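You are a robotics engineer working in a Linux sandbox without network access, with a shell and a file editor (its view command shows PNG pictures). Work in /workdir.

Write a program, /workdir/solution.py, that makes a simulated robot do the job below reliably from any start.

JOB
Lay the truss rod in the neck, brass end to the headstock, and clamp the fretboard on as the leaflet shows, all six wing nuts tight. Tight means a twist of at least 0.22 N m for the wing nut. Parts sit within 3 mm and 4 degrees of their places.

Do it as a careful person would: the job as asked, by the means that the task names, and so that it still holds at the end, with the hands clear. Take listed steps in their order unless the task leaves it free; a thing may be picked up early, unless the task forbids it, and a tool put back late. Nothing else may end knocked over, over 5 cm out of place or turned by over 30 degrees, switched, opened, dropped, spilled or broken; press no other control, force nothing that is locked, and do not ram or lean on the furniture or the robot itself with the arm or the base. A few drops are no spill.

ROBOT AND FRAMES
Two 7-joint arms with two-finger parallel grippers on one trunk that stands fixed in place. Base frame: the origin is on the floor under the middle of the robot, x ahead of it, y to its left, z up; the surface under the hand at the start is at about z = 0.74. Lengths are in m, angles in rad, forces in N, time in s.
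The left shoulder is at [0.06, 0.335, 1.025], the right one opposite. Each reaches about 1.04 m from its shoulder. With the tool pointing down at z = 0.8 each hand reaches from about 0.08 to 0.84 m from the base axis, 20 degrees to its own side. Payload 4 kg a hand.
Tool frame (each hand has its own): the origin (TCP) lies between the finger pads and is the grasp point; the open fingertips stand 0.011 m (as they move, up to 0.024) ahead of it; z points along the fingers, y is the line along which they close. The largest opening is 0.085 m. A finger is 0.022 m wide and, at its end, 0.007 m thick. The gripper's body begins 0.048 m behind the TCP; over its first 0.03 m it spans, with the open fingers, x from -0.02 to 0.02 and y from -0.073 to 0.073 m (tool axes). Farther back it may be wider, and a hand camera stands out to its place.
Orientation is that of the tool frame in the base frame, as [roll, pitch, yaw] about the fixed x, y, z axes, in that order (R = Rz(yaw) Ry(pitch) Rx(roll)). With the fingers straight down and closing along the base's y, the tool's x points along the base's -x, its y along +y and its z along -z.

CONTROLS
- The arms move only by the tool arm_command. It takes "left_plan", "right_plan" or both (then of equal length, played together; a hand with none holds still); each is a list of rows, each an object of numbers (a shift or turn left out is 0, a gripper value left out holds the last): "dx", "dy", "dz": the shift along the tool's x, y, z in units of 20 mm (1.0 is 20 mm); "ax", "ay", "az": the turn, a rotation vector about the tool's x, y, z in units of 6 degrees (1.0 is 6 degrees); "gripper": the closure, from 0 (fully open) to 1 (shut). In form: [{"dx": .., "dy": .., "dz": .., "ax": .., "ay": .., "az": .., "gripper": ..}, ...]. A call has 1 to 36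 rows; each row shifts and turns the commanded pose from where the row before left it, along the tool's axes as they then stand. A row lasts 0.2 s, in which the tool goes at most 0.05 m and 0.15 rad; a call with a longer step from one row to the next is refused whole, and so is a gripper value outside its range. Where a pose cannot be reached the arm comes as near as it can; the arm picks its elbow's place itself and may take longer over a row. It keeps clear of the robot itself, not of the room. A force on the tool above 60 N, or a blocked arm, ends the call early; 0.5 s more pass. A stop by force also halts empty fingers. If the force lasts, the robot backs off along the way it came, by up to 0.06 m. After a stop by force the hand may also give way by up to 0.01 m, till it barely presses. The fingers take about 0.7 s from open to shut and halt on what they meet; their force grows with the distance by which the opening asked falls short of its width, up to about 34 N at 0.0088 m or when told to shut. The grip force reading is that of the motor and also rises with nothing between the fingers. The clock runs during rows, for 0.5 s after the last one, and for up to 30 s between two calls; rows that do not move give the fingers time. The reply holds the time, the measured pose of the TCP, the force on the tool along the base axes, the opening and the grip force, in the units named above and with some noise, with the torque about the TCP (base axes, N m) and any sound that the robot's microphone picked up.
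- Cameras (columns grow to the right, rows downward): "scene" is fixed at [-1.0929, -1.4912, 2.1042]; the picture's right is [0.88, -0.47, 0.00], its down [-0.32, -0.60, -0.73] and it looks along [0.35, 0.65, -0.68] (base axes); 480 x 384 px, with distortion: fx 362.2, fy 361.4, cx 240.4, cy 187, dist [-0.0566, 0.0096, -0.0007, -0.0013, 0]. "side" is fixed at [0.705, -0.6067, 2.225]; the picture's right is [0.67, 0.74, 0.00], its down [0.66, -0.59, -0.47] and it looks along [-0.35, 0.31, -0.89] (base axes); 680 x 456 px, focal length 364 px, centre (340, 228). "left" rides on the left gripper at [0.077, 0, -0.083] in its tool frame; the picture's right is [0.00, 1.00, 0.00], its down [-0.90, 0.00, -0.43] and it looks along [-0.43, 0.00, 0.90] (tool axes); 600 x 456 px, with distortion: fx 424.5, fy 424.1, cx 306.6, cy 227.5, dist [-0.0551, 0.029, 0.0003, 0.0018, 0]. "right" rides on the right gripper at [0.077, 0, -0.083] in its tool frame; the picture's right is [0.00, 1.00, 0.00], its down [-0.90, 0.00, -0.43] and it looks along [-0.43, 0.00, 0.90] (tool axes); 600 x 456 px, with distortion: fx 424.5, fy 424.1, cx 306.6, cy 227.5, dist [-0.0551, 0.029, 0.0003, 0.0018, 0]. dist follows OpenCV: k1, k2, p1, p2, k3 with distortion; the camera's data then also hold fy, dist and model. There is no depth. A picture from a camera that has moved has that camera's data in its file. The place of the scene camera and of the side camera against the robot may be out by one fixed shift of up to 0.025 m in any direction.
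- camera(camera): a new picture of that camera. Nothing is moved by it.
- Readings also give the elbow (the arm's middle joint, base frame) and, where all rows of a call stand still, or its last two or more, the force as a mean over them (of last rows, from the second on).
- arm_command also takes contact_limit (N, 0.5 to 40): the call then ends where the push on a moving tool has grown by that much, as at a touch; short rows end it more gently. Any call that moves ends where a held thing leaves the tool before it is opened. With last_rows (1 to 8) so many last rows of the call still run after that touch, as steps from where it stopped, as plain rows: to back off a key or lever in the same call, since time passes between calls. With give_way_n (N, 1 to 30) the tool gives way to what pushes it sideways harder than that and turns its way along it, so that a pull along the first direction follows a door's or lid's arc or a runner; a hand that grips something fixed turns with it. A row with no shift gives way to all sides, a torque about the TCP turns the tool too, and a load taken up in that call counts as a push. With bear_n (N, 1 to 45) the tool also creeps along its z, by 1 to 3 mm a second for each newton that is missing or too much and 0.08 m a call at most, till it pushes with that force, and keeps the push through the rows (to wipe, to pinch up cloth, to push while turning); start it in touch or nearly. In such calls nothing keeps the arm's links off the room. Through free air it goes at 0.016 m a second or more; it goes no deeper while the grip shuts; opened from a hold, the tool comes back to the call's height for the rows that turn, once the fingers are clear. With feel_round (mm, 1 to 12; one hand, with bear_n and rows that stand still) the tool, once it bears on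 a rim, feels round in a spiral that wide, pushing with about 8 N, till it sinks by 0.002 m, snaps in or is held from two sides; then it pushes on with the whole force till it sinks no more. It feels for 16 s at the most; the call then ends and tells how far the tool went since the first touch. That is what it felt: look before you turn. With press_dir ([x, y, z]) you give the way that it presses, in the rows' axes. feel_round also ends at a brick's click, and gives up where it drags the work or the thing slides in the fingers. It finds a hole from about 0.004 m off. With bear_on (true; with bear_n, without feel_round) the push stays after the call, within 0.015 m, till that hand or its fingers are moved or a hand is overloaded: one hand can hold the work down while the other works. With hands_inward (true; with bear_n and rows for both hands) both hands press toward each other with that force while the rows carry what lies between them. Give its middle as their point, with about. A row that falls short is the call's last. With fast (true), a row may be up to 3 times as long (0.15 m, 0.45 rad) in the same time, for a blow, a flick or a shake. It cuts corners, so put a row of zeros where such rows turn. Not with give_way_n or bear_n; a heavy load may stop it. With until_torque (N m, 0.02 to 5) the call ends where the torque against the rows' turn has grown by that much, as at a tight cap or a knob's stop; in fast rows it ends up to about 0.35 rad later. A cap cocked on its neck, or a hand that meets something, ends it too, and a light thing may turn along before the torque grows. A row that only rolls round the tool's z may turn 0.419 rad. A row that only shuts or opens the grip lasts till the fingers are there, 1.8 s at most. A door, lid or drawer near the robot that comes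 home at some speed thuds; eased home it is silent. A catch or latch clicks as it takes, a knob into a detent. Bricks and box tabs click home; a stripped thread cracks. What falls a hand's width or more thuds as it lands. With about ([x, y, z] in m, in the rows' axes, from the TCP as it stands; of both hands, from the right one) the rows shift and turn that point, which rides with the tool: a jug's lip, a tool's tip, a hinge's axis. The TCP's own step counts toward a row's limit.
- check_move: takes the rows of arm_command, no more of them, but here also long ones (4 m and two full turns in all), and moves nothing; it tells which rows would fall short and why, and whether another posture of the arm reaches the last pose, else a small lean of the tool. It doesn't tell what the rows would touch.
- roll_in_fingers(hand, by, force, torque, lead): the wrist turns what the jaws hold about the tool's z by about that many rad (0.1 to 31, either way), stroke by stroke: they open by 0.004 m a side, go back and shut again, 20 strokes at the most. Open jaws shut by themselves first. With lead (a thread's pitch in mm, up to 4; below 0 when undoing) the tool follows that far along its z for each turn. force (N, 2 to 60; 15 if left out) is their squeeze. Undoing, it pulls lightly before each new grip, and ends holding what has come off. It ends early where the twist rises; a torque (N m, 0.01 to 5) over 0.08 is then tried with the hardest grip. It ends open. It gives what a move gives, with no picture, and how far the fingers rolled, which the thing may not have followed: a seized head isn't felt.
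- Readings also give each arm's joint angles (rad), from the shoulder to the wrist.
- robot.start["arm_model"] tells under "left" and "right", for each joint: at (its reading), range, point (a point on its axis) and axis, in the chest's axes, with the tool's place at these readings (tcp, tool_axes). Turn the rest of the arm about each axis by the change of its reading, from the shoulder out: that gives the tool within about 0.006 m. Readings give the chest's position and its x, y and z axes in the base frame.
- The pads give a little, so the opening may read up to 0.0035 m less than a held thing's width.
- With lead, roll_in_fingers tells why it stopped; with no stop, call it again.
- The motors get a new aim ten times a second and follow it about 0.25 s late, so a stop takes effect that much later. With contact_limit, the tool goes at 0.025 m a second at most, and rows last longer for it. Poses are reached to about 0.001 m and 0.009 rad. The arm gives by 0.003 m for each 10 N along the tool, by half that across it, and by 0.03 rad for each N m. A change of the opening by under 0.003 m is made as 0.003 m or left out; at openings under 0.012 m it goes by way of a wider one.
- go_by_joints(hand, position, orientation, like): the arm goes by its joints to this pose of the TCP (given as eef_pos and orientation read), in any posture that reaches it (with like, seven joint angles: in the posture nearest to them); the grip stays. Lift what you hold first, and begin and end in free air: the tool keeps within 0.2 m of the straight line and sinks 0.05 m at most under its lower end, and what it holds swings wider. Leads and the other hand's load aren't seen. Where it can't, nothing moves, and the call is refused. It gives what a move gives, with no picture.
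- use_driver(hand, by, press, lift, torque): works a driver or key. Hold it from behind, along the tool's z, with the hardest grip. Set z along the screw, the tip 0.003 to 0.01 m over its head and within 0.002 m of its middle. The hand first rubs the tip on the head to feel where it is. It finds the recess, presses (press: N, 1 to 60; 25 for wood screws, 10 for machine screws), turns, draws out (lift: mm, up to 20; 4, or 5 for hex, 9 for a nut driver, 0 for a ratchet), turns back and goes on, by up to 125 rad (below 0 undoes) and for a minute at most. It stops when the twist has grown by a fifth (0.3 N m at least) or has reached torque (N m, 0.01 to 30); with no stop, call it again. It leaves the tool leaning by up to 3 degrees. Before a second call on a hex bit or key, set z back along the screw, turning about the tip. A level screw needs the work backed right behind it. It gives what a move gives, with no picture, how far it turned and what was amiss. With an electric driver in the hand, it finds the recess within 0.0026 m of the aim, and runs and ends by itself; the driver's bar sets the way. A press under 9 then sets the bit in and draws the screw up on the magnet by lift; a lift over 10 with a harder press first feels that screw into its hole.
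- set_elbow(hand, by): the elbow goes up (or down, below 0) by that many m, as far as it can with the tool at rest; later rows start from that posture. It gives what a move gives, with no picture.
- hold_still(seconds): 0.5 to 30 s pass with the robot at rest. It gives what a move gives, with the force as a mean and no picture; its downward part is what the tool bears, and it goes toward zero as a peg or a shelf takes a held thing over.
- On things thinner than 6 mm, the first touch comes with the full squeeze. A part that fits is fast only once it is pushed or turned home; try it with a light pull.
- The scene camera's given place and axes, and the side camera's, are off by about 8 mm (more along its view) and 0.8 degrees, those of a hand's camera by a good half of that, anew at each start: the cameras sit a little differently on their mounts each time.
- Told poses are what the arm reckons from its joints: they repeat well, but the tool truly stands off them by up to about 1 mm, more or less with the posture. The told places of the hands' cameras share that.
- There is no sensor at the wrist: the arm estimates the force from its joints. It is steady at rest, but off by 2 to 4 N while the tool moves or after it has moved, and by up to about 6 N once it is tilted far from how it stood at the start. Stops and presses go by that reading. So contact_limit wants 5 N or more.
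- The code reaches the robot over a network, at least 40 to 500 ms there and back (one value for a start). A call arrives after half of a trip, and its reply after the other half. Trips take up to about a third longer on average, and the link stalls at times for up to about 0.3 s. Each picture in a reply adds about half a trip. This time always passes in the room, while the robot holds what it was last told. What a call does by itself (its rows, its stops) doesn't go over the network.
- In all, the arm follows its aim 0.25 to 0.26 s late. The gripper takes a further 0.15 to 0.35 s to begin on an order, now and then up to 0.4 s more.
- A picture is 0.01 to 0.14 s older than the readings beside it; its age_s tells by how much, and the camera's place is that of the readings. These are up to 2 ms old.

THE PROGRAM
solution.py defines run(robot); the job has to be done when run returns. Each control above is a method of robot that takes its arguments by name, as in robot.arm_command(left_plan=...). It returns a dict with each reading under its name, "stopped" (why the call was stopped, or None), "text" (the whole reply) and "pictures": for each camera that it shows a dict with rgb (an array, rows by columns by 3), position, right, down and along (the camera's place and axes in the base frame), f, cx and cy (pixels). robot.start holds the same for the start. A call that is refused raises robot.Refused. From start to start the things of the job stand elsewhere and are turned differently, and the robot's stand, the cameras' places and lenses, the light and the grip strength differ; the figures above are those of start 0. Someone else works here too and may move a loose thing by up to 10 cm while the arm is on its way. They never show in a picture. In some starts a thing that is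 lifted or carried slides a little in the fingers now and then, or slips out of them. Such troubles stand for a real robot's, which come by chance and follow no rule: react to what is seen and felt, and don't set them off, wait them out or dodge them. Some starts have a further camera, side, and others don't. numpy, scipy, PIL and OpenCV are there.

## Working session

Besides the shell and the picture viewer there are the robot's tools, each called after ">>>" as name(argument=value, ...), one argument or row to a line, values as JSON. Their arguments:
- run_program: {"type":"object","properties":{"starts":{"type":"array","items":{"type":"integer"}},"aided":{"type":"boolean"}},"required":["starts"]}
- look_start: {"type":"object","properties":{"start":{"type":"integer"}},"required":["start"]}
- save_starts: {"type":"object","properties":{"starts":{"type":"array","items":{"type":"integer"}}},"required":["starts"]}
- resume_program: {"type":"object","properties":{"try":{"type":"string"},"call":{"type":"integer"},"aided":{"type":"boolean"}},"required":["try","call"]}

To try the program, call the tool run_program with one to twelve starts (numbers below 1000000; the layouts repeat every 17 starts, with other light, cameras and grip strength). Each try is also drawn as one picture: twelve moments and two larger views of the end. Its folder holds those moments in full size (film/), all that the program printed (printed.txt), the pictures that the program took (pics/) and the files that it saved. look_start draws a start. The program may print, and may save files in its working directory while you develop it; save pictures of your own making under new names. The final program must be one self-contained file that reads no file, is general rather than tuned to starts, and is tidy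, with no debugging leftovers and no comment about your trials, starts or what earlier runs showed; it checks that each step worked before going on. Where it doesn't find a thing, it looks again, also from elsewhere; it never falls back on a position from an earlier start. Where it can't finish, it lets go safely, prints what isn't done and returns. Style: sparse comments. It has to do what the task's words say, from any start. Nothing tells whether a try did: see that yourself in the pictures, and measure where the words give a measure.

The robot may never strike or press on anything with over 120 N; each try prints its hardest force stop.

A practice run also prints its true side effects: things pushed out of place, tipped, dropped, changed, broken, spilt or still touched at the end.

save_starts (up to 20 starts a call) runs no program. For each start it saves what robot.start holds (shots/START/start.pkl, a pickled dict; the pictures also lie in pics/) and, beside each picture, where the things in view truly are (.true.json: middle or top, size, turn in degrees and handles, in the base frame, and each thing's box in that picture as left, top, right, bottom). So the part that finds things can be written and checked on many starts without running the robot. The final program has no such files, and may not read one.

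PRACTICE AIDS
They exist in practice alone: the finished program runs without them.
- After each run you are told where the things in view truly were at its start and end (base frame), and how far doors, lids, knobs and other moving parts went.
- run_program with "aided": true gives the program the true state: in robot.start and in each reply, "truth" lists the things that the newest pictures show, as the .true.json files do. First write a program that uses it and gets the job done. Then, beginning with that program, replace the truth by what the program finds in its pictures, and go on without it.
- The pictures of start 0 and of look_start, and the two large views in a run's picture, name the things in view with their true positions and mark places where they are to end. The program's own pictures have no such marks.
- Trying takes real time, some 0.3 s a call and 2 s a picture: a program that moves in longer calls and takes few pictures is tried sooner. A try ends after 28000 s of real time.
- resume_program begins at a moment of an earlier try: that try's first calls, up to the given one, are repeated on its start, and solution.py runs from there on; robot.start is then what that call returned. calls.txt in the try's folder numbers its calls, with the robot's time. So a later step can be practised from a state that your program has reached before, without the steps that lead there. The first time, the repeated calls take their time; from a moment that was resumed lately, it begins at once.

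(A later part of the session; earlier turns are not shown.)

```bash
cd /workdir && cat src/g_handle.py
```

```text
# ---------------------------------------------------------------- taking and setting down

Grip = namedtuple("Grip", "cost pinch pose in_hand opening")
Plan = namedtuple("Plan", "cost arm grip hover goal")
HOVER = 45.0


def lined_up(in_hand, pinch):
    """How a thing lies in the hand once the jaws have centred it and turned it into line."""
    axis = in_hand[:3, :3] @ pinch.axis
    axes = swing(axis, Y * np.sign(axis[1])) @ in_hand[:3, :3]
    return frame(carry(in_hand, pinch.point) * (1, 0, 1) - axes @ pinch.point, axes)


def grips(thing, pinches):
    """Ways to take a thing. With a skew or a roll the jaws turn it into line as they close."""
    part, floor = thing.part, carry(thing.pose, thing.part.cloud)[:, 2].min()
    for pinch in pinches:
        point, axis = carry(thing.pose, pinch.point), thing.pose[:3, :3] @ pinch.axis
        if abs(axis[2]) > pinch.slope or pinch.sink and point[2] - floor > pinch.depths[0] + 3:
            continue
        for flip, lean, roll in itertools.product((1, -1), part.leans, part.rolls):
            y = flip * unit(axis * (1, 1, 0))
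            axes = rot(np.cross(y, Z) * roll) @ rot(y * lean) @ np.c_[np.cross(Z, y), y, -Z]
            low = -np.sign(axes[2, 0]) * 11
            pad = np.array([low * (1 if pinch.sink else min(1, abs(lean) / (65 * DEG))), 0, fingertip(pinch.width)])
            for (rank, depth), skew in itertools.product(enumerate(pinch.depths), both_ways(pinch.skews)):
                place = point - axes @ pad - Z * (depth + axes[2, 0] * (low - pad[0]))
                touches = (point + np.outer((1, -1), axis) * pinch.width / 2 - place) @ axes
                if np.abs(touches[:, 0]).max() > 9 or touches[:, 2].max() > pad[2] - 2:
                    continue
                turned = frame(point, rot(Z * skew)) @ frame(place - point, axes)
                cost = pinch.cost + 0.4 * rank + abs(lean) + 3 * abs(skew) + 4 * abs(roll) + 2 * abs(axis[2])
                opening = (pinch.width + 22 * abs(np.sin(skew))) / np.cos(skew) + part.spare
                yield Grip(cost, pinch, turned, lined_up(inv(frame(place, axes)) @ thing.pose, pinch), min(opening, OPEN))


def tilt_of(pose):
    return angle_between(pose[:3, 2], Z)


class Handler(Cell):
    def plan(self, thing, goals, pinches=None, arms=None, lean=63 * DEG, start=None):
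        """The easiest grip that takes a thing from where it lies, or from start, to one of the goals."""
        others, thing = self.boxes([thing]), thing if start is None else Thing(thing.part, start)
        around, with_it = Obstacles(others), Obstacles(others + thing.boxes)
        options = [(grip.cost + arm.strain(grip.pose), arm, grip) for grip in grips(thing, pinches or thing.part.pinches)
                   if any(angle_between(goal[:3, :3] @ grip.in_hand[2, :3], -Z) < lean for goal in goals[:2])
                   for arm in arms or self.arms if arm.reaches(grip.pose)]
        plans = []
        for cost, arm, grip in sorted(options, key=lambda option: option[0]):
            if len(plans) > 10 or plans and cost > min(plan.cost for plan in plans):
                break
            wide, shut = hand_clouds(round(grip.opening)), hand_clouds(round(grip.pinch.width))
            if around.gap(shut, grip.pose, 1) < 0.9 or with_it.gap(wide, grip.pose, 1) < 0.9:
                continue
            ways = [way for way in (-grip.pose[:3, 2] * HOVER, Z * HOVER) if arm.reaches(shifted(grip.pose, way), 0.6)
                    and all(with_it.gap(wide, shifted(grip.pose, way * k / 8), 2) > min(0.9 * k, 1.9) for k in range(1, 9))]
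            ends = [(arm.strain(tool) + lean_of(tool) + 0.1 * norm(goal[:3, 3] - goals[0][:3, 3]) / 100, tool, goal)
                    for goal in goals for tool in [goal @ inv(grip.in_hand)]
                    if ways and lean_of(tool) < lean and arm.reaches(tool) and arm.reaches(shifted(tool, Z * HOVER))]
            for more, tool, goal in sorted(ends, key=lambda end: end[0])[:12]:
                if around.gap(hand_clouds(round(grip.pinch.width + 7)), tool, 1) > 0.9:
                    tight = sum(6 - around.gap(wide, shifted(pose, Z * 5), 6) for pose in (grip.pose, tool))
                    plans.append(Plan(cost + more + 0.15 * tight, arm, grip, shifted(grip.pose, ways[0]), goal))
                    break
        return min(plans, key=lambda plan: plan.cost, default=None)

    def cover(self, thing):
        """What may hide some of a thing."""
        return [box.grown(-1.5) for box in self.boxes([thing])[1:]]

    def locate(self, thing):
        """Look at a thing from near by. Returns whether it is there."""
        part, point, cover = thing.part, thing.middle, self.cover(thing)
        arm, distance, skip = self.nearest(point), 400 if part.long else 180, [thing, *self.loose(BOARD)]
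        views = self.inspect(arm, point, distance, (0, 0.6) if thing.vague or part is NUT else (0.55, 0.55) if part is PIN else (0.1,), skip)
        if not views:
            return False
        if part is NUT:
            pose, share = fit_nut(views, point, self.level, self.leaflet)
        elif thing.vague:
            pose, share = fit_lying_pin(views, point, self.level, self.leaflet)
        else:
            pose, share = fit_flat(views, part, thing.pose, 6, 6, 2 * DEG, cover)
            if share < 0.65:
                pose, share = fit_askew(views + self.inspect(arm, point, distance, (0.7,), skip), part, thing.pose, cover)
        twins = [other for other in self.loose(part) if other is not thing
                 and norm(other.middle - Thing(part, pose).middle) < (22 if other.vague else 6)]
        if share < 0.4 or not all(other.vague for other in twins):
            return False
        thing.pose, thing.vague = pose, False
        self.things = [other for other in self.things if other not in twins]
        return True

    def find(self, thing):
        if not self.locate(thing):
            raise Trouble(f"the {thing.part.name} is not where it was")

    def take(self, thing, plan):
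        arm, grip, part = plan.arm, plan.grip, thing.part
        self.clear_for(arm)
        self.travel(arm, plan.hover, opening=grip.opening)
        view = arm.look()
        pose, share = refine([view], part.edges, thing.pose, (1, 1, 0.3, 0, 0, 0.02), self.cover(thing), (6, 3, 2), frame(thing.middle))
        if share < 0.35:
            raise Trouble(f"the {part.name} has moved")
        sunk = Z * grip.pinch.sink
        target, thing.pose = shifted(pose @ inv(thing.pose) @ grip.pose, -sunk), pose
        near = shifted(target, (plan.hover - grip.pose)[:3, 3] * 0.2)
        if arm.play(arm.route([near], step=15) + arm.line(near, target, step=4), contact_limit=14):
            arm.move(plan.hover)
            raise Trouble(f"the fingers met something on their way to the {part.name}")
        arm.jaws(0)
        if not grip.pinch.width - 5 < arm.opening < grip.pinch.width + 4:
            width = arm.opening
            arm.jaws(grip.opening)
            arm.move(plan.hover)
            raise Trouble(f"the jaws closed to {width:.0f} mm on the {part.name}")
        arm.load, arm.in_hand = thing, lined_up(inv(arm.tool) @ shifted(target, sunk) @ grip.in_hand, grip.pinch)
        arm.origin = arm.tool @ arm.in_hand
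        arm.move(shifted(arm.aim, Z * HOVER), step=15)

    def fit_load(self, arm, views):
        thing, part = arm.load, arm.load.part
        hidden = arm.boxes[len(HAND_BODY)::4] + [box.placed(self.jig) for box in STUD_BOXES]
        pads, turn = arm.tool @ frame(Z * (fingertip(arm.opening) - 4)), min(14 / norm(part.cloud).max(), 0.4)
        starts = (thing.pose, search(views, part.edges, thing.pose, (9, 0, 9, 0, turn, 0), hidden, pads))
        fits = [refine(views, part.edges, start, (2, 0.3, 2, 0.003, turn / 2, 0.004), hidden, about=pads) for start in starts]
        return fits[int(fits[1][1] > fits[0][1] + 0.05)]

    def measure(self, arm, closely=False):
        """Find how a load lies in the hand. The other hand looks as well if it is long or has slid. Returns how far it has."""
        thing, part, other = arm.load, arm.load.part, self.arms[arm is self.left]
        views = [arm.look()]
        if part.long:
            end = carry(thing.pose, X * 190 * np.sign(-arm.side * thing.pose[1, 0]))
            views += self.inspect(other, end, 170, (0.75, 0), [thing])
        else:
            pose, share = self.fit_load(arm, views)
            if share > 0.45 and part.apart(pose, thing.pose) < 2.2 and not closely:
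                return 0
            views += self.inspect(other, thing.middle, 200, (0.9,), [thing], arm.tool[:3, 0])
        pose, share = self.fit_load(arm, views)
        if share < 0.35:
            raise Trouble(f"the {part.name} is not seen in the hand")
        slid = part.apart(pose, thing.pose)
        thing.pose, arm.in_hand = pose, inv(arm.tool) @ pose
        return slid

    def lower(self, arm, goal, entry):
        """Lower a load over pins or into a hole that it meets at the height entry. Returns whether it went down."""
        part, tool = arm.load.part, goal @ inv(arm.in_hand)
        floor = carry(goal, part.cloud)[:, 2].min()
        short = max(0, floor + 1 - carry(tool, hand_clouds(round(arm.opening))[0])[:, 2].min())
        arm.move(shifted(tool, Z * (entry + 3)), step=5)
        if part.long:
            arm.square_up(shifted(tool, Z * (entry + 3)))
        arm.slide([-Z * 2, -Z * 4, *(rot(Z * 1.25 * k) @ X * 0.9 - Z * (4 + 0.25 * k) for k in range(10)), -Z * 6.5])
        arm.feel(-Z * max(entry - 2.5 - short, 1), 8)
        for width in (2, 4):
            if arm.tool[2, 3] - tool[2, 3] > short + 0.25 * entry:
                arm.feel_round(width)
        if arm.tool[2, 3] - tool[2, 3] > short + 0.25 * entry:
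            return False
        # A long part that rests on one pin tips in the fingers with hardly any force.
        return not part.long or part.apart(self.fit_load(arm, [arm.look()])[0], goal) < entry - 2

    def let_go(self, arm):
        arm.jaws(min(arm.opening + 9, OPEN))
        arm.load = None
        arm.move(shifted(arm.aim, Z * HOVER), step=20)

    def set_down(self, arm, goal):
        tool = goal @ inv(arm.in_hand)
        self.travel(arm, shifted(tool, Z * 30))
        if arm.load.part is PIN and abs(goal[2, 2]) > 0.9:
            self.lower(arm, goal, 11)
        else:
            arm.move(shifted(tool, Z * 6), step=12)
            arm.feel(-Z * 7.5)
        self.let_go(arm)

    def resting(self, thing, lie=np.eye(4), count=3):
        """Poses of a thing, lying that way, at the clearest places on the bench between the robot and the jig."""
        around = Obstacles(self.boxes([thing])[1:])
        spots = np.array([(self.jig[0, 3] - x, y, self.level) for x in range(120, 221, 20) for y in range(-300, 301, 25)])
        gaps = around.distances(spots + Z * 5).min(0)
        cost = np.abs(spots[:, 1]) / 150 + np.abs(spots[:, 0] - 390) / 150 + 3 * np.maximum(1 - gaps / 90, 0)
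        chosen = []
        for spot in spots[np.argsort(cost)]:
            if all(norm(spot - other) > 70 for other in chosen):
                chosen.append(spot)
        lie = shifted(lie, -Z * carry(lie, thing.part.cloud)[:, 2].min())
        poses = [flat(*spot, yaw * DEG) @ lie for spot in chosen[:count] for yaw in range(0, 360, 30)]
        return [pose for pose in poses if around.gap([thing.part.cloud], pose) > 6]

    def plan_aside(self, thing):
        """Plan to set a thing down in front of the jig. A nut is stood up, or laid so that this can be done next."""
        if thing.part is PIN:
            return self.plan(thing, self.resting(thing, frame(X * 15, rot(Y * np.pi / 2))))
        upright = self.resting(thing)
        plan = self.plan(thing, upright)
        if plan or thing.part is not NUT:
            return plan
        lying = self.resting(thing, frame(Y * 10, rot(X * np.pi / 2)), 2)
        later = [(plan.cost, k) for k, pose in enumerate(lying) for plan in [self.plan(thing, upright, BY_TIPS, start=pose)] if plan]
        turned = frame(Z * 10, rot(Z * np.pi)) @ frame(-Z * 10)
        return next(filter(None, (self.plan(thing, [lying[k], lying[k] @ turned]) for _, k in sorted(later))), None)

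    def neighbours(self, thing, within):
        """The loose things near a thing that may be set aside, the nearest first."""
        cloud = carry(thing.pose, thing.part.cloud)
        gaps = {other: Obstacles(other.boxes).distances(cloud).min() for other in self.things
                if other is not thing and not other.fitted and other.part not in (BOARD, PIN)}
        return sorted((other for other in gaps if gaps[other] < within), key=gaps.get)

    def prepare(self, thing, make_plan):
        """Make a plan to take a thing. If there is none, it is set down in a better place, or its neighbours are."""
        for _ in range(5):
            self.find(thing)
            for other in self.neighbours(thing, 25):
                if other.vague and other in self.things and not self.locate(other):
                    self.things.remove(other)
            on_top = [other for other in self.neighbours(thing, 2) if other.middle[2] > thing.middle[2] + 8]
            plan = None if on_top else make_plan()
            if plan:
                return plan
            if not any(self.set_aside(other, other is not thing) for other in on_top or [thing, *self.neighbours(thing, 25)]):
                break
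        raise Trouble(f"the {thing.part.name} can't be taken where it lies")

    def set_aside(self, thing, look):
        if look:
            self.find(thing)
        plan = self.plan_aside(thing)
        if plan:
            self.take(thing, plan)
            self.set_down(plan.arm, plan.goal)
        return bool(plan)

    def unload(self, arm):
        """Put back what a hand holds, and take the hand up and away from it."""
        if arm.load:
            arm.jaws(0)
        if arm.load and arm.opening > 2 and arm.feel(Z * 20, 15, 2) > 10:
            self.set_down(arm, arm.origin)
        elif arm.tool[2, 3] < self.level + 180:
            self.let_go(arm)
        arm.load = None
```

```bash
cd /workdir && cat src/h_job.py src/f_cell.py
```

```text
# ---------------------------------------------------------------- the job

# A nut counts as tight at this twist (N m; the reading is rough), or where its wings pry the jaws this far open.
TIGHT, PRIED = 0.7, 17.6


class Job(Handler):
    def __init__(self, robot):
        super().__init__(robot)
        self.tried, self.offered = [], None

    def on_neck(self, x, y, z, pitch=0.0, yaw=0.0):
        return self.jig @ frame((x, y, z), rot(Z * yaw) @ rot(Y * pitch))

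    def choose(self, part, place):
        """The loose part that lies nearest to a place, of those that have been tried least often."""
        def rank(thing):
            return sum(kind is part and norm(thing.middle - spot) < 20 for kind, spot in self.tried), norm(thing.middle - place)

        thing = min(self.loose(part), key=rank, default=None)
        if thing is None:
            raise Trouble(f"no loose {part.name} is to be seen")
        self.tried.append((part, thing.middle))
        return thing

    def fetch(self, part, goals, height, drop=1.5):
        """Take a part and hold it at that height over the goal that suits best. The fingers stop short by drop."""
        goals = [shifted(self.jig @ goal, Z * drop) for goal in goals]
        thing = self.choose(part, goals[0][:3, 3])
        plan = self.prepare(thing, lambda: self.plan(thing, goals))
        self.take(thing, plan)
        goal = shifted(plan.goal, -Z * drop)
        self.travel(plan.arm, shifted(goal, Z * height) @ inv(plan.arm.in_hand))
        self.offered = thing, goal
        return plan.arm, goal

    def put(self, part, goals, entry, drop=1.5):
        """Put a part onto its pins or into its hole, which it meets at the height entry over its goal."""
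        arm, goal = self.fetch(part, goals, entry + 10, drop)
        for again in range(3):
            self.measure(arm, again)
            if self.lower(arm, goal, entry):
                return self.leave(arm, goal)
            arm.move(shifted(goal, Z * (entry + 10)) @ inv(arm.in_hand), step=5)
        raise Trouble(f"the {part.name} does not go down")

    def leave(self, arm, goal):
        thing = arm.load
        self.let_go(arm)
        if not self.seated(thing, goal, 0.6):
            raise Trouble(f"the {thing.part.name} does not lie in its place")

    def seated(self, thing, goal, slant):
        """Look from the side whether a thing lies in its place."""
        part, point, thing.pose = thing.part, goal[:3, 3], goal
        views = self.inspect(self.nearest(point), point, 380 if part.long else 200, (slant,), [thing], self.jig[:3, 0] * part.long)
        hidden = [box.placed(self.jig) for box in STUD_BOXES] + [box.placed(shifted(self.jig, -Z * 3.5)) for box in JIG_BOXES]
        pose, share = refine(views, part.edges, goal, (1, 0.5, 3, 0.002, 0.01, 0.003), hidden)
        off = carry(pose, part.cloud) - carry(goal, part.cloud)
        thing.fitted = share > 0.4 and norm(off[:, :2]).max() < 3 and -5 < off[:, 2].min() and off[:, 2].max() < 3
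        return thing.fitted

    def lay_rod(self):
        arm, goal = self.fetch(ROD, [frame(X * np.mean(CHANNEL[:2]))], 24, 9)
        self.measure(arm)

        def tool(x, z, pitch):
            return self.on_neck(CHANNEL[0] + x, 0, z, -pitch * DEG) @ frame((212.5, 0, 9)) @ inv(arm.in_hand)

        arm.move(tool(5, 3, 1.5), step=5)
        arm.square_up(tool(5, 3, 1.5))
        along, across = self.jig[:3, :2].T
        arm.slide([across * y - Z * z for y, z in ((0, 2), (0, 4), (1, 5), (0, 5), (-1, 5), (-1, 6), (0, 6), (0, 7))])
        arm.slide([-along * x for x in (2, 4, 5, 6)])
        arm.play([shifted(tool(-0.5, -4, pitch), across * y)
                  for pitch, y in zip(np.linspace(1.4, 0.2, 12), itertools.cycle((0, 0.8, 0, -0.8)))], contact_limit=10)
        arm.feel(-Z * 2.5)
        self.leave(arm, goal)

    def start_nut(self, stud):
        """Stand a nut up, put it on a stud and turn it till it has taken the thread."""
        top = carry(self.jig, stud)
        arm, nut = self.nearest(top), self.choose(NUT, top)
        goals = [self.on_neck(*stud, yaw=yaw * DEG) for yaw in range(0, 360, 30)]
        self.take(nut, self.prepare(nut, lambda: tilt_of(nut.pose) < 0.1 and self.plan(nut, goals, [BY_HUB], [arm], DEG)))
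        axes = hand_axes(arm.bearing(top) + 2.55)
        tool = frame(top - axes @ arm.in_hand[:3, 3], axes)
        self.travel(arm, shifted(tool, Z * 15))
        if self.measure(arm) > 2.5:
            raise Trouble("a wing nut has slid in the fingers")
        self.clear_for(arm)
        arm.move(frame(top + Z * 3 - axes @ arm.in_hand[:3, 3], axes), step=5)
        arm.feel(-Z * 9, 8)
        if nut.pose[2, 3] - top[2] > -2:
            arm.feel_round(2)
        first = heading(arm.tool)
        arm.play(arm.turning(5.1, 0.3, nut.pose[:3, 3]), bear_n=6)
        height, turned = nut.pose[2, 3], (first - heading(arm.tool)) % (2 * np.pi)
        arm.slide([Z * z for z in (1, 2, 3, 4, 4)])
        if nut.pose[2, 3] > height + 2:
            raise Trouble("a wing nut does not take the thread")
        arm.slide([-Z * 2.5] * 2)
        arm.load, nut.fitted = None, True
        nut.pose = flat(*top[:2], top[2] - LEAD_IN - PITCH * turned / (2 * np.pi), heading(nut.pose))

    def nut_on(self, stud):
        return min(self.fitted(NUT), key=lambda nut: norm(nut.middle - carry(self.jig, stud)))

    def stroke(self, nut, pace):
        """Take a nut on its stud by the hub and turn it by up to half a turn. Returns whether it is tight."""
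        arm, seat = self.nearest(nut.middle), self.jig[2, 3] + BAR_TOP
        bearing = arm.bearing(nut.middle)
        ahead = 1.0 + wrap(heading(nut.pose) - bearing - 1.0, np.pi)
        tool = frame(carry(nut.pose, Z * (2.5 + fingertip(BY_HUB.width))), hand_axes(bearing + ahead))
        if norm(arm.aim[:3, 3] - tool[:3, 3]) > 6:
            self.clear_for(arm)
            self.travel(arm, shifted(tool, Z * 25), opening=50)
            arm.move(tool, step=8)
        poses = [arm.aim, *arm.turning(-arm.side * (arm.twist(arm.aim) - arm.twist(tool))), tool]
        arm.play([*poses, tool], [50] * len(poses) + [0])
        if not 12 < arm.opening < 30:
            raise Trouble(f"the jaws closed to {arm.opening:.0f} mm on a wing nut")

        idle = max(arm.torque, 0)

        def turned():
            return wrap(heading(tool) - heading(arm.tool) - 2) + 2

        def tight():
            return arm.torque > idle + TIGHT or arm.opening > PRIED

        if not tight() and arm.play(arm.turning(min(np.pi, ahead + 2.4), pace), until_torque=0.5):
            for _ in range(12):
                if tight() or turned() > ahead + 2.5:
                    break
                arm.play(arm.turning(0.045))
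        height = max(nut.pose[2, 3] - PITCH * turned() / (2 * np.pi), seat)
        nut.pose = flat(*nut.pose[:2, 3], height, heading(arm.tool) + 0.47 * tight())
        return tight()

    def release(self, nut):
        arm = self.nearest(nut.middle)
        arm.jaws(50)
        arm.move(shifted(arm.aim, Z * 25))

    def run_down(self, stud):
        """Turn a nut down till it is just clear of its bar, so that the bar stays level."""
        nut = self.nut_on(stud)
        for _ in range(14):
            if nut.pose[2, 3] < self.jig[2, 3] + BAR_TOP + PITCH or self.stroke(nut, 0.39):
                break
        self.release(nut)

    def tighten(self, stud):
        nut = self.nut_on(stud)
        tight = any(self.stroke(nut, 0.09) for _ in range(12))
        self.release(nut)
        if not tight:
            raise Trouble("a wing nut does not get tight")

    def steps(self):
        step = functools.partial

        def places(point, yaws):
            return [flat(*point, yaw * DEG) for yaw in yaws]

        yield "finding the jig and the parts", self.set_up
        yield "laying the truss rod", self.lay_rod
        for hole in PIN_HOLES:
            goals = [goal @ end for goal in places(hole + Z * PIN_TOP, range(0, 360, 15)) for end in (np.eye(4), PIN_FLIP)]
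            yield "setting the locating pins", step(self.put, PIN, goals, 30 - PIN_TOP)
        yield "laying the fretboard", step(self.put, FRETBOARD, places(Z * 6, [0]), PIN_TOP, 8)
        yield "laying the caul", step(self.put, CAUL, places(Z * 30, [0, 180]), PIN_TOP - 6)
        for x in STUDS[::2, 0]:
            yield "laying the clamp bars", step(self.put, BAR, places((x, 0, BAR_TOP), [90, -90]), STUD_TOP - 30)
        for stud in STUDS:
            yield "screwing on the wing nuts", step(self.start_nut, stud)
            yield "screwing on the wing nuts", step(self.run_down, stud)
        for stud in STUDS[[3, 2, 1, 0, 5, 4, 3, 2, 1, 0]]:
            yield "tightening the wing nuts", step(self.tighten, stud)

    def recover(self):
        """Empty the hands and look again. Returns whether the part that was let go last lies in its place after all."""
        offered, self.offered = not (self.left.load or self.right.load) and self.offered, None
        for arm in self.arms:
            self.unload(arm)
        if offered and self.seated(*offered, 0.3):
            return True
        if self.bench:
            self.take_stock(self.survey())
        return False

    def attempt(self, step, tries=8):
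        """Returns whether the step got done."""
        self.offered = None
        for again in range(tries):
            try:
                if not (again and self.recover()):
                    step()
                return True
            except (Trouble, ValueError) as trouble:
                print(f"Setback: {trouble}.")
        return False

    def withdraw(self):
        for arm in self.arms:
            with contextlib.suppress(Trouble):
                self.unload(arm)
            with contextlib.suppress(Trouble):
                if arm.load:
                    arm.feel(Z * (self.level - arm.tool[2, 3]), 8, 4)
                    self.let_go(arm)
                self.park(arm)


def run(robot):
    job = Job(robot)
    steps = list(job.steps())
    while steps and job.attempt(steps[0][1]):
        steps.pop(0)
    job.withdraw()
    print(f"Not done: {', '.join(dict.fromkeys(name for name, _ in steps))}." if steps else "Done.")


# ---------------------------------------------------------------- the work cell

# Spots that the left hand's camera looks at to cover its half of the bench: x, y, distance and slant.
SURVEYS = [[(690, 300, 530, 0), (380, 300, 530, 0.4)],
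           [(400, 130, 430, 0.35), (760, 130, 430, 0.2), (760, 460, 430, 0.2), (400, 460, 430, 0.35)]]


class Cell:
    """The robot and what it knows of the bench."""

    def __init__(self, robot):
        self.robot, self.readings = robot, dict(robot.start)
        self.left, self.right = Arm(self, "left"), Arm(self, "right")
        self.arms = (self.left, self.right)
        self.level, self.bench, self.jig, self.leaflet = 740.0, None, None, []
        self.fixtures, self.things, self.surveys = [], [], itertools.cycle(SURVEYS)

    def call(self, control, **arguments):
        try:
            reply = getattr(self.robot, control)(**arguments)
        except self.robot.Refused as refusal:
            raise Trouble(f"{control} was refused: {refusal}") from refusal
        self.readings.update(reply)
        return reply["stopped"]

    def picture(self, camera):
        return self.robot.camera(camera=camera)["pictures"][camera]

    def nearest(self, point):
        return min(self.arms, key=lambda arm: norm(point - arm.shoulder))

    def loose(self, part):
        return [thing for thing in self.things if thing.part is part and not thing.fitted]

    def fitted(self, part):
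        return [thing for thing in self.things if thing.part is part and thing.fitted]

    def boxes(self, skip=()):
        skip = [*skip, *(arm.load for arm in self.arms)]
        return self.fixtures + [box for thing in self.things if thing not in skip for box in thing.boxes]

    def obstacles(self, arm, skip=()):
        """All that stands in an arm's way, the other hand included."""
        other = self.arms[arm is self.left]
        return Obstacles(self.boxes(skip) + [box.grown(12) for box in other.boxes] + (other.load.boxes if other.load else []))

    def ways(self, arm, goal):
        """Ways to a pose, the lowest first."""
        yield [goal]
        start = arm.aim
        for z, straighten in itertools.product((max(start[2, 3], goal[2, 3]), 850, 905, 950, 1020), range(3)):
            up = arm.raised(straightened(start) if straighten else start, z)
            over = arm.raised(straightened(goal) if straighten > 1 else goal, z)
            middle = arm.line(up, over, step=10)
            middle = middle[len(middle) // 2]
            yield [up, over, goal]
            for x in (660, 560):
                if middle[0, 3] > x:
                    yield [up, shifted(middle, X * (x - middle[0, 3])), over, goal]

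    def way(self, arm, goal, opening=0):
        """The lowest free way to a pose, or None."""
        obstacles, clouds = self.obstacles(arm), arm.clouds(max(arm.opening, opening))
        need = min(14, obstacles.gap(clouds, arm.aim), obstacles.gap(clouds, goal)) - 0.5
        for slack in (0.7, 1.2):
            for way in self.ways(arm, goal):
                poses = arm.route(way, step=15, turn=0.1)
                within = [arm.reaches(pose, slack) for pose in poses]
                if not arm.reaches(arm.aim, slack):
                    within = within[within.index(True):] if any(within[:20]) else within
                if all(within) and all(obstacles.gap(clouds, pose) > need for pose in poses):
                    return way
        return None

    def unwind(self, arm):
        """Bring an arm back into its plain posture, by way of a pose in which shoulder and wrist are nearly straight."""
        place = (633, 335 * arm.side, 1090)
        way = self.way(arm, frame(place, hand_axes(arm.level_heading(arm.aim), 48 * DEG, 0)))
        if way:
            arm.play(arm.route(way))
        if arm.tool[2, 3] > 980:
            with contextlib.suppress(Trouble):
                arm.take_posture(frame(place, hand_axes(0, 48 * DEG)), PLAIN_POSTURE)

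    def approach(self, arm, goals, opening=None):
        """Go to the first of the goals that there is a free way to. Returns whether there was one."""
        long_load = arm.load and arm.load.part.long
        for unwind, options in zip((arm.contorted and not arm.load, not long_load), itertools.tee(goals)):
            barred = []
            for goal in options:
                if len(barred) > 7:
                    break
                if any(norm(difference(goal, other) * (1, 1, 1, 150, 150, 150)) < 60 for other in barred):
                    continue
                if unwind and not barred:
                    self.unwind(arm)
                way = self.way(arm, goal, opening or 0)
                if way and arm.can_follow(arm.route(way)):
                    arm.move(*way, opening=opening, **(dict(step=22, turn=0.06) if long_load else {}))
                    return True
                barred.append(goal)
        return False

    def travel(self, arm, goal, opening=None):
        if not self.approach(arm, [goal], opening):
            raise Trouble(f"the {arm.name} hand has no free way")

    def park(self, arm):
        rest = frame((430, 560 * arm.side, 990), hand_axes(0.5 * arm.side))
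        if norm(arm.aim[:3, 3] - rest[:3, 3]) > 20:
            self.travel(arm, rest)

    def clear_for(self, arm):
        """Take the other hand out of the way, unless it holds something."""
        other = self.arms[arm is self.left]
        if not other.load:
            self.park(other)

    def inspect(self, arm, point, distance=180.0, slants=(0.1,), skip=(), across=np.zeros(3)):
        """Pictures of a point from different sides, at about these slants."""
        self.clear_for(arm)
        obstacles, other = self.obstacles(arm), self.arms[arm is self.left]
        blockers = [box for box in self.boxes(skip) if box.distance(point + Z * 8) > 3]
        blockers += [box for box in other.boxes if box.distance(point) > 15]
        poses = [pose for far in (distance, distance + 60, distance + 130)
                 for pose in arm.view_poses(point, far, np.arange(-2.4, 2.5, 0.4), np.arange(-0.45, 1.25, 0.15))]
        views = []

        def suits(pose):
            hidden = any(box.hides((pose @ MOUNT)[:3, 3], point[None] + Z * 8, 3)[0] for box in blockers)
            return not hidden and obstacles.gap(hand_clouds(OPEN), pose) > 20

        for slant in slants:
            def cost(pose):
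                way = (pose @ MOUNT)[:3, 3] - point
                alike = sum(angle_between(way, view.camera[:3, 3] - point) < 0.5 for view in views)
                effort = 5 * abs(arm.twist(pose) - arm.twist(arm.aim)) + 12 * lean_of(pose)
                astray = abs(angle_between(way, Z) - slant) + 2 * abs(unit(way) @ across)
                return effort + 60 * astray + 0.4 * norm(way) + 100 * alike

            if self.approach(arm, filter(suits, sorted(poses, key=cost)), OPEN):
                views.append(arm.look())
        return views

    def survey(self):
        views, spots = [], next(self.surveys)
        for arm in self.arms:
            self.clear_for(arm)
            for x, y, distance, slant in spots:
                poses = arm.view_poses((x, y * arm.side, self.level), distance, (0,), slant + np.array([0, -0.1, 0.1, -0.2, 0.2]))
                if self.approach(arm, poses, OPEN):
                    views.append(arm.look())
        if len({view.arm for view in views}) < 2:
            raise Trouble("the bench can't be looked over")
        return views

    def set_up(self):
        """Find the jig and the room around it, and calibrate the hands' cameras on it."""
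        self.fixtures = [Box((200, -900, 0), (1100, 900, self.level + 110))]
        for arm in self.arms:
            arm.base, arm.mount = np.eye(4), MOUNT
        views = self.survey()
        for arm in self.arms:
            arm.bench_colour = bench_colour([view for view in views if view.arm is arm], self.level)
        self.jig = find_jig(views, self.level)
        if self.jig is None:
            raise Trouble("the neck in its jig is not to be seen")
        self.calibrate([view for arm in self.arms[::-1] for view in self.calibration_views(arm)])
        self.bench = find_bench(views, self.level)
        leaflet = find_leaflet(views, self.bench)
        self.leaflet = [] if leaflet is None else [LEAFLET_BOX.placed(leaflet)]
        self.fixtures = [Box((200, -1000, 600), (1300, 1000, self.level)), *self.leaflet,
                         *(box.placed(self.jig) for box in JIG_BOXES + STUD_BOXES)]
        self.take_stock(views)
        self.fixtures += [box.placed(thing.pose) for thing in self.loose(FRETBOARD) for box in REST_BOXES]

    def calibration_views(self, arm):
        self.clear_for(arm)
        ends = carry(self.jig, [(-190, 0, 0), (205, 0, 0)])
        spots = [p for p in np.linspace(*ends, 20) if norm((p - arm.shoulder)[:2]) < 630] or [ends[int(arm.side > 0)]]
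        outer, inner = (spots[-1], spots[0]) if arm is self.left else (spots[0], spots[-1])
        views = []
        for target, distance, twist, slant in ((outer, 200, 1.7, 0.45), (inner, 230, 1.2, 0.2), (inner, 200, 0, 0),
                                               (outer, 330, 0, 0.45), (outer, 200, -0.6, 0.1), (outer, 220, -1.8, 0.45)):
            poses = arm.view_poses(target, distance, (twist, twist / 2), (slant, 0.2, 0))
            if self.approach(arm, (shifted(pose, Z * max(0, self.level + 150 - pose[2, 3])) for pose in poses)):
                views.append(arm.look())
        return views

    def calibrate(self, views):
        """Fit the cameras' mounts, the arms' places and the jig to pictures of the neck and of the fingers."""
        for _ in range(3):
            fits = [(view, *refine([view], NECK, search([view], NECK, self.jig, (24, 16, 0, 0, 0, 0.026)), (5, 5, 5, 0.01, 0.01, 0.02)))
                    for view in views]
            changes = [difference(pose, self.jig) for _, pose, share in fits if share > 0.7] or [np.zeros(6)]
            self.jig = nudged(self.jig, np.median(changes, 0) * (1, 1, 0, 0, 0, 1))
            if len(changes) == len(views):
                break
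        first, middle = self.jig, frame(self.jig[:3, 3])
        spread = 2 * [5, 5, 5, 0.01, 0.01, 0.01, 0.4, 0.4, 0.4, 0.001, 0.001, 0.001] + [10, 10, 0.3, 2e-4, 2e-4, 0.03]

        def apply(x):
            for arm, own in zip(self.arms, x[:24].reshape(2, 12)):
                arm.mount, arm.base = nudged(MOUNT, own[:6]), nudged(middle, own[6:]) @ inv(middle)
            self.jig = nudged(first, x[24:])

        def misses(x):
            apply(x)
            return np.concatenate([t.misses(self.jig) for t in neck] + [t.misses(None) for t in fingers])

        neck = [trace for view, pose, share in fits if share > 0.7 for trace in traces([view], NECK, pose, 2)]
        fingers, x = [], np.zeros(30)
        for scale, reach in ((3, 5), (1.2, 3), (0.7, 2), (0.5, 2)):
            if min(sum(trace.view.arm is arm for trace in neck) for arm in self.arms) < 3:
                raise Trouble("the neck is not seen clearly")
            x = solve(misses, np.concatenate([t.weight for t in neck] + [0.3 * t.weight for t in fingers]), spread, scale, x, 2)
            apply(x)
            neck, fingers = traces(views, NECK, self.jig, reach), traces(views, FINGERS, None, 3 * reach)
        if agreement(neck, self.jig) < 0.7:
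            raise Trouble("the cameras' pictures of the neck do not agree")
        self.level = self.jig[2, 3] - NECK_TOP

    def take_stock(self, views):
        """Find all loose things anew. A flat part that isn't found stays listed where it was last seen."""
        before, self.things = self.things, [thing for thing in self.things if thing.fitted]
        for part, count, likeness, outline, heights in LOOKS:
            hidden = self.leaflet + [box for thing in self.fitted(part) for box in thing.boxes]
            count -= len(self.fitted(part))
            maps = (Map(views, self.level + height, hidden, self.bench) for height in heights)
            found = find_flat(views, maps, part, likeness, outline, heading(self.jig), count) if count else []
            missed = [thing.pose for thing in before if thing.part is part and not thing.fitted
                      and all(norm(thing.pose[:2, 3] - pose[:2, 3]) > 20 for pose in found)]
            self.things += [Thing(part, pose) for pose in (found + missed)[:count]]
        hidden = self.leaflet + [box.grown(6).placed(self.jig) for box in STUD_BOXES]
        if len(self.fitted(PIN)) < 2:
            self.things += [Thing(PIN, board.pose @ frame(top)) for board in self.loose(BOARD) for top in BOARD_PINS]
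        hidden += [box.grown(2) for thing in self.things if thing.fitted or thing.part in (ROD, PIN) for box in thing.boxes]
        for part, count, likeness, height, areas in ((NUT, 6, steel_like, 11, (100, 900)), (PIN, 2, brass_like, 3, (50, 260))):
            if len(self.fitted(part)) < count:
                points = find_patches(views, likeness, self.level + height, areas, hidden, self.bench)
                self.things += [Thing(part, frame(point - part.cloud.mean(0)), vague=True) for point in points]
```

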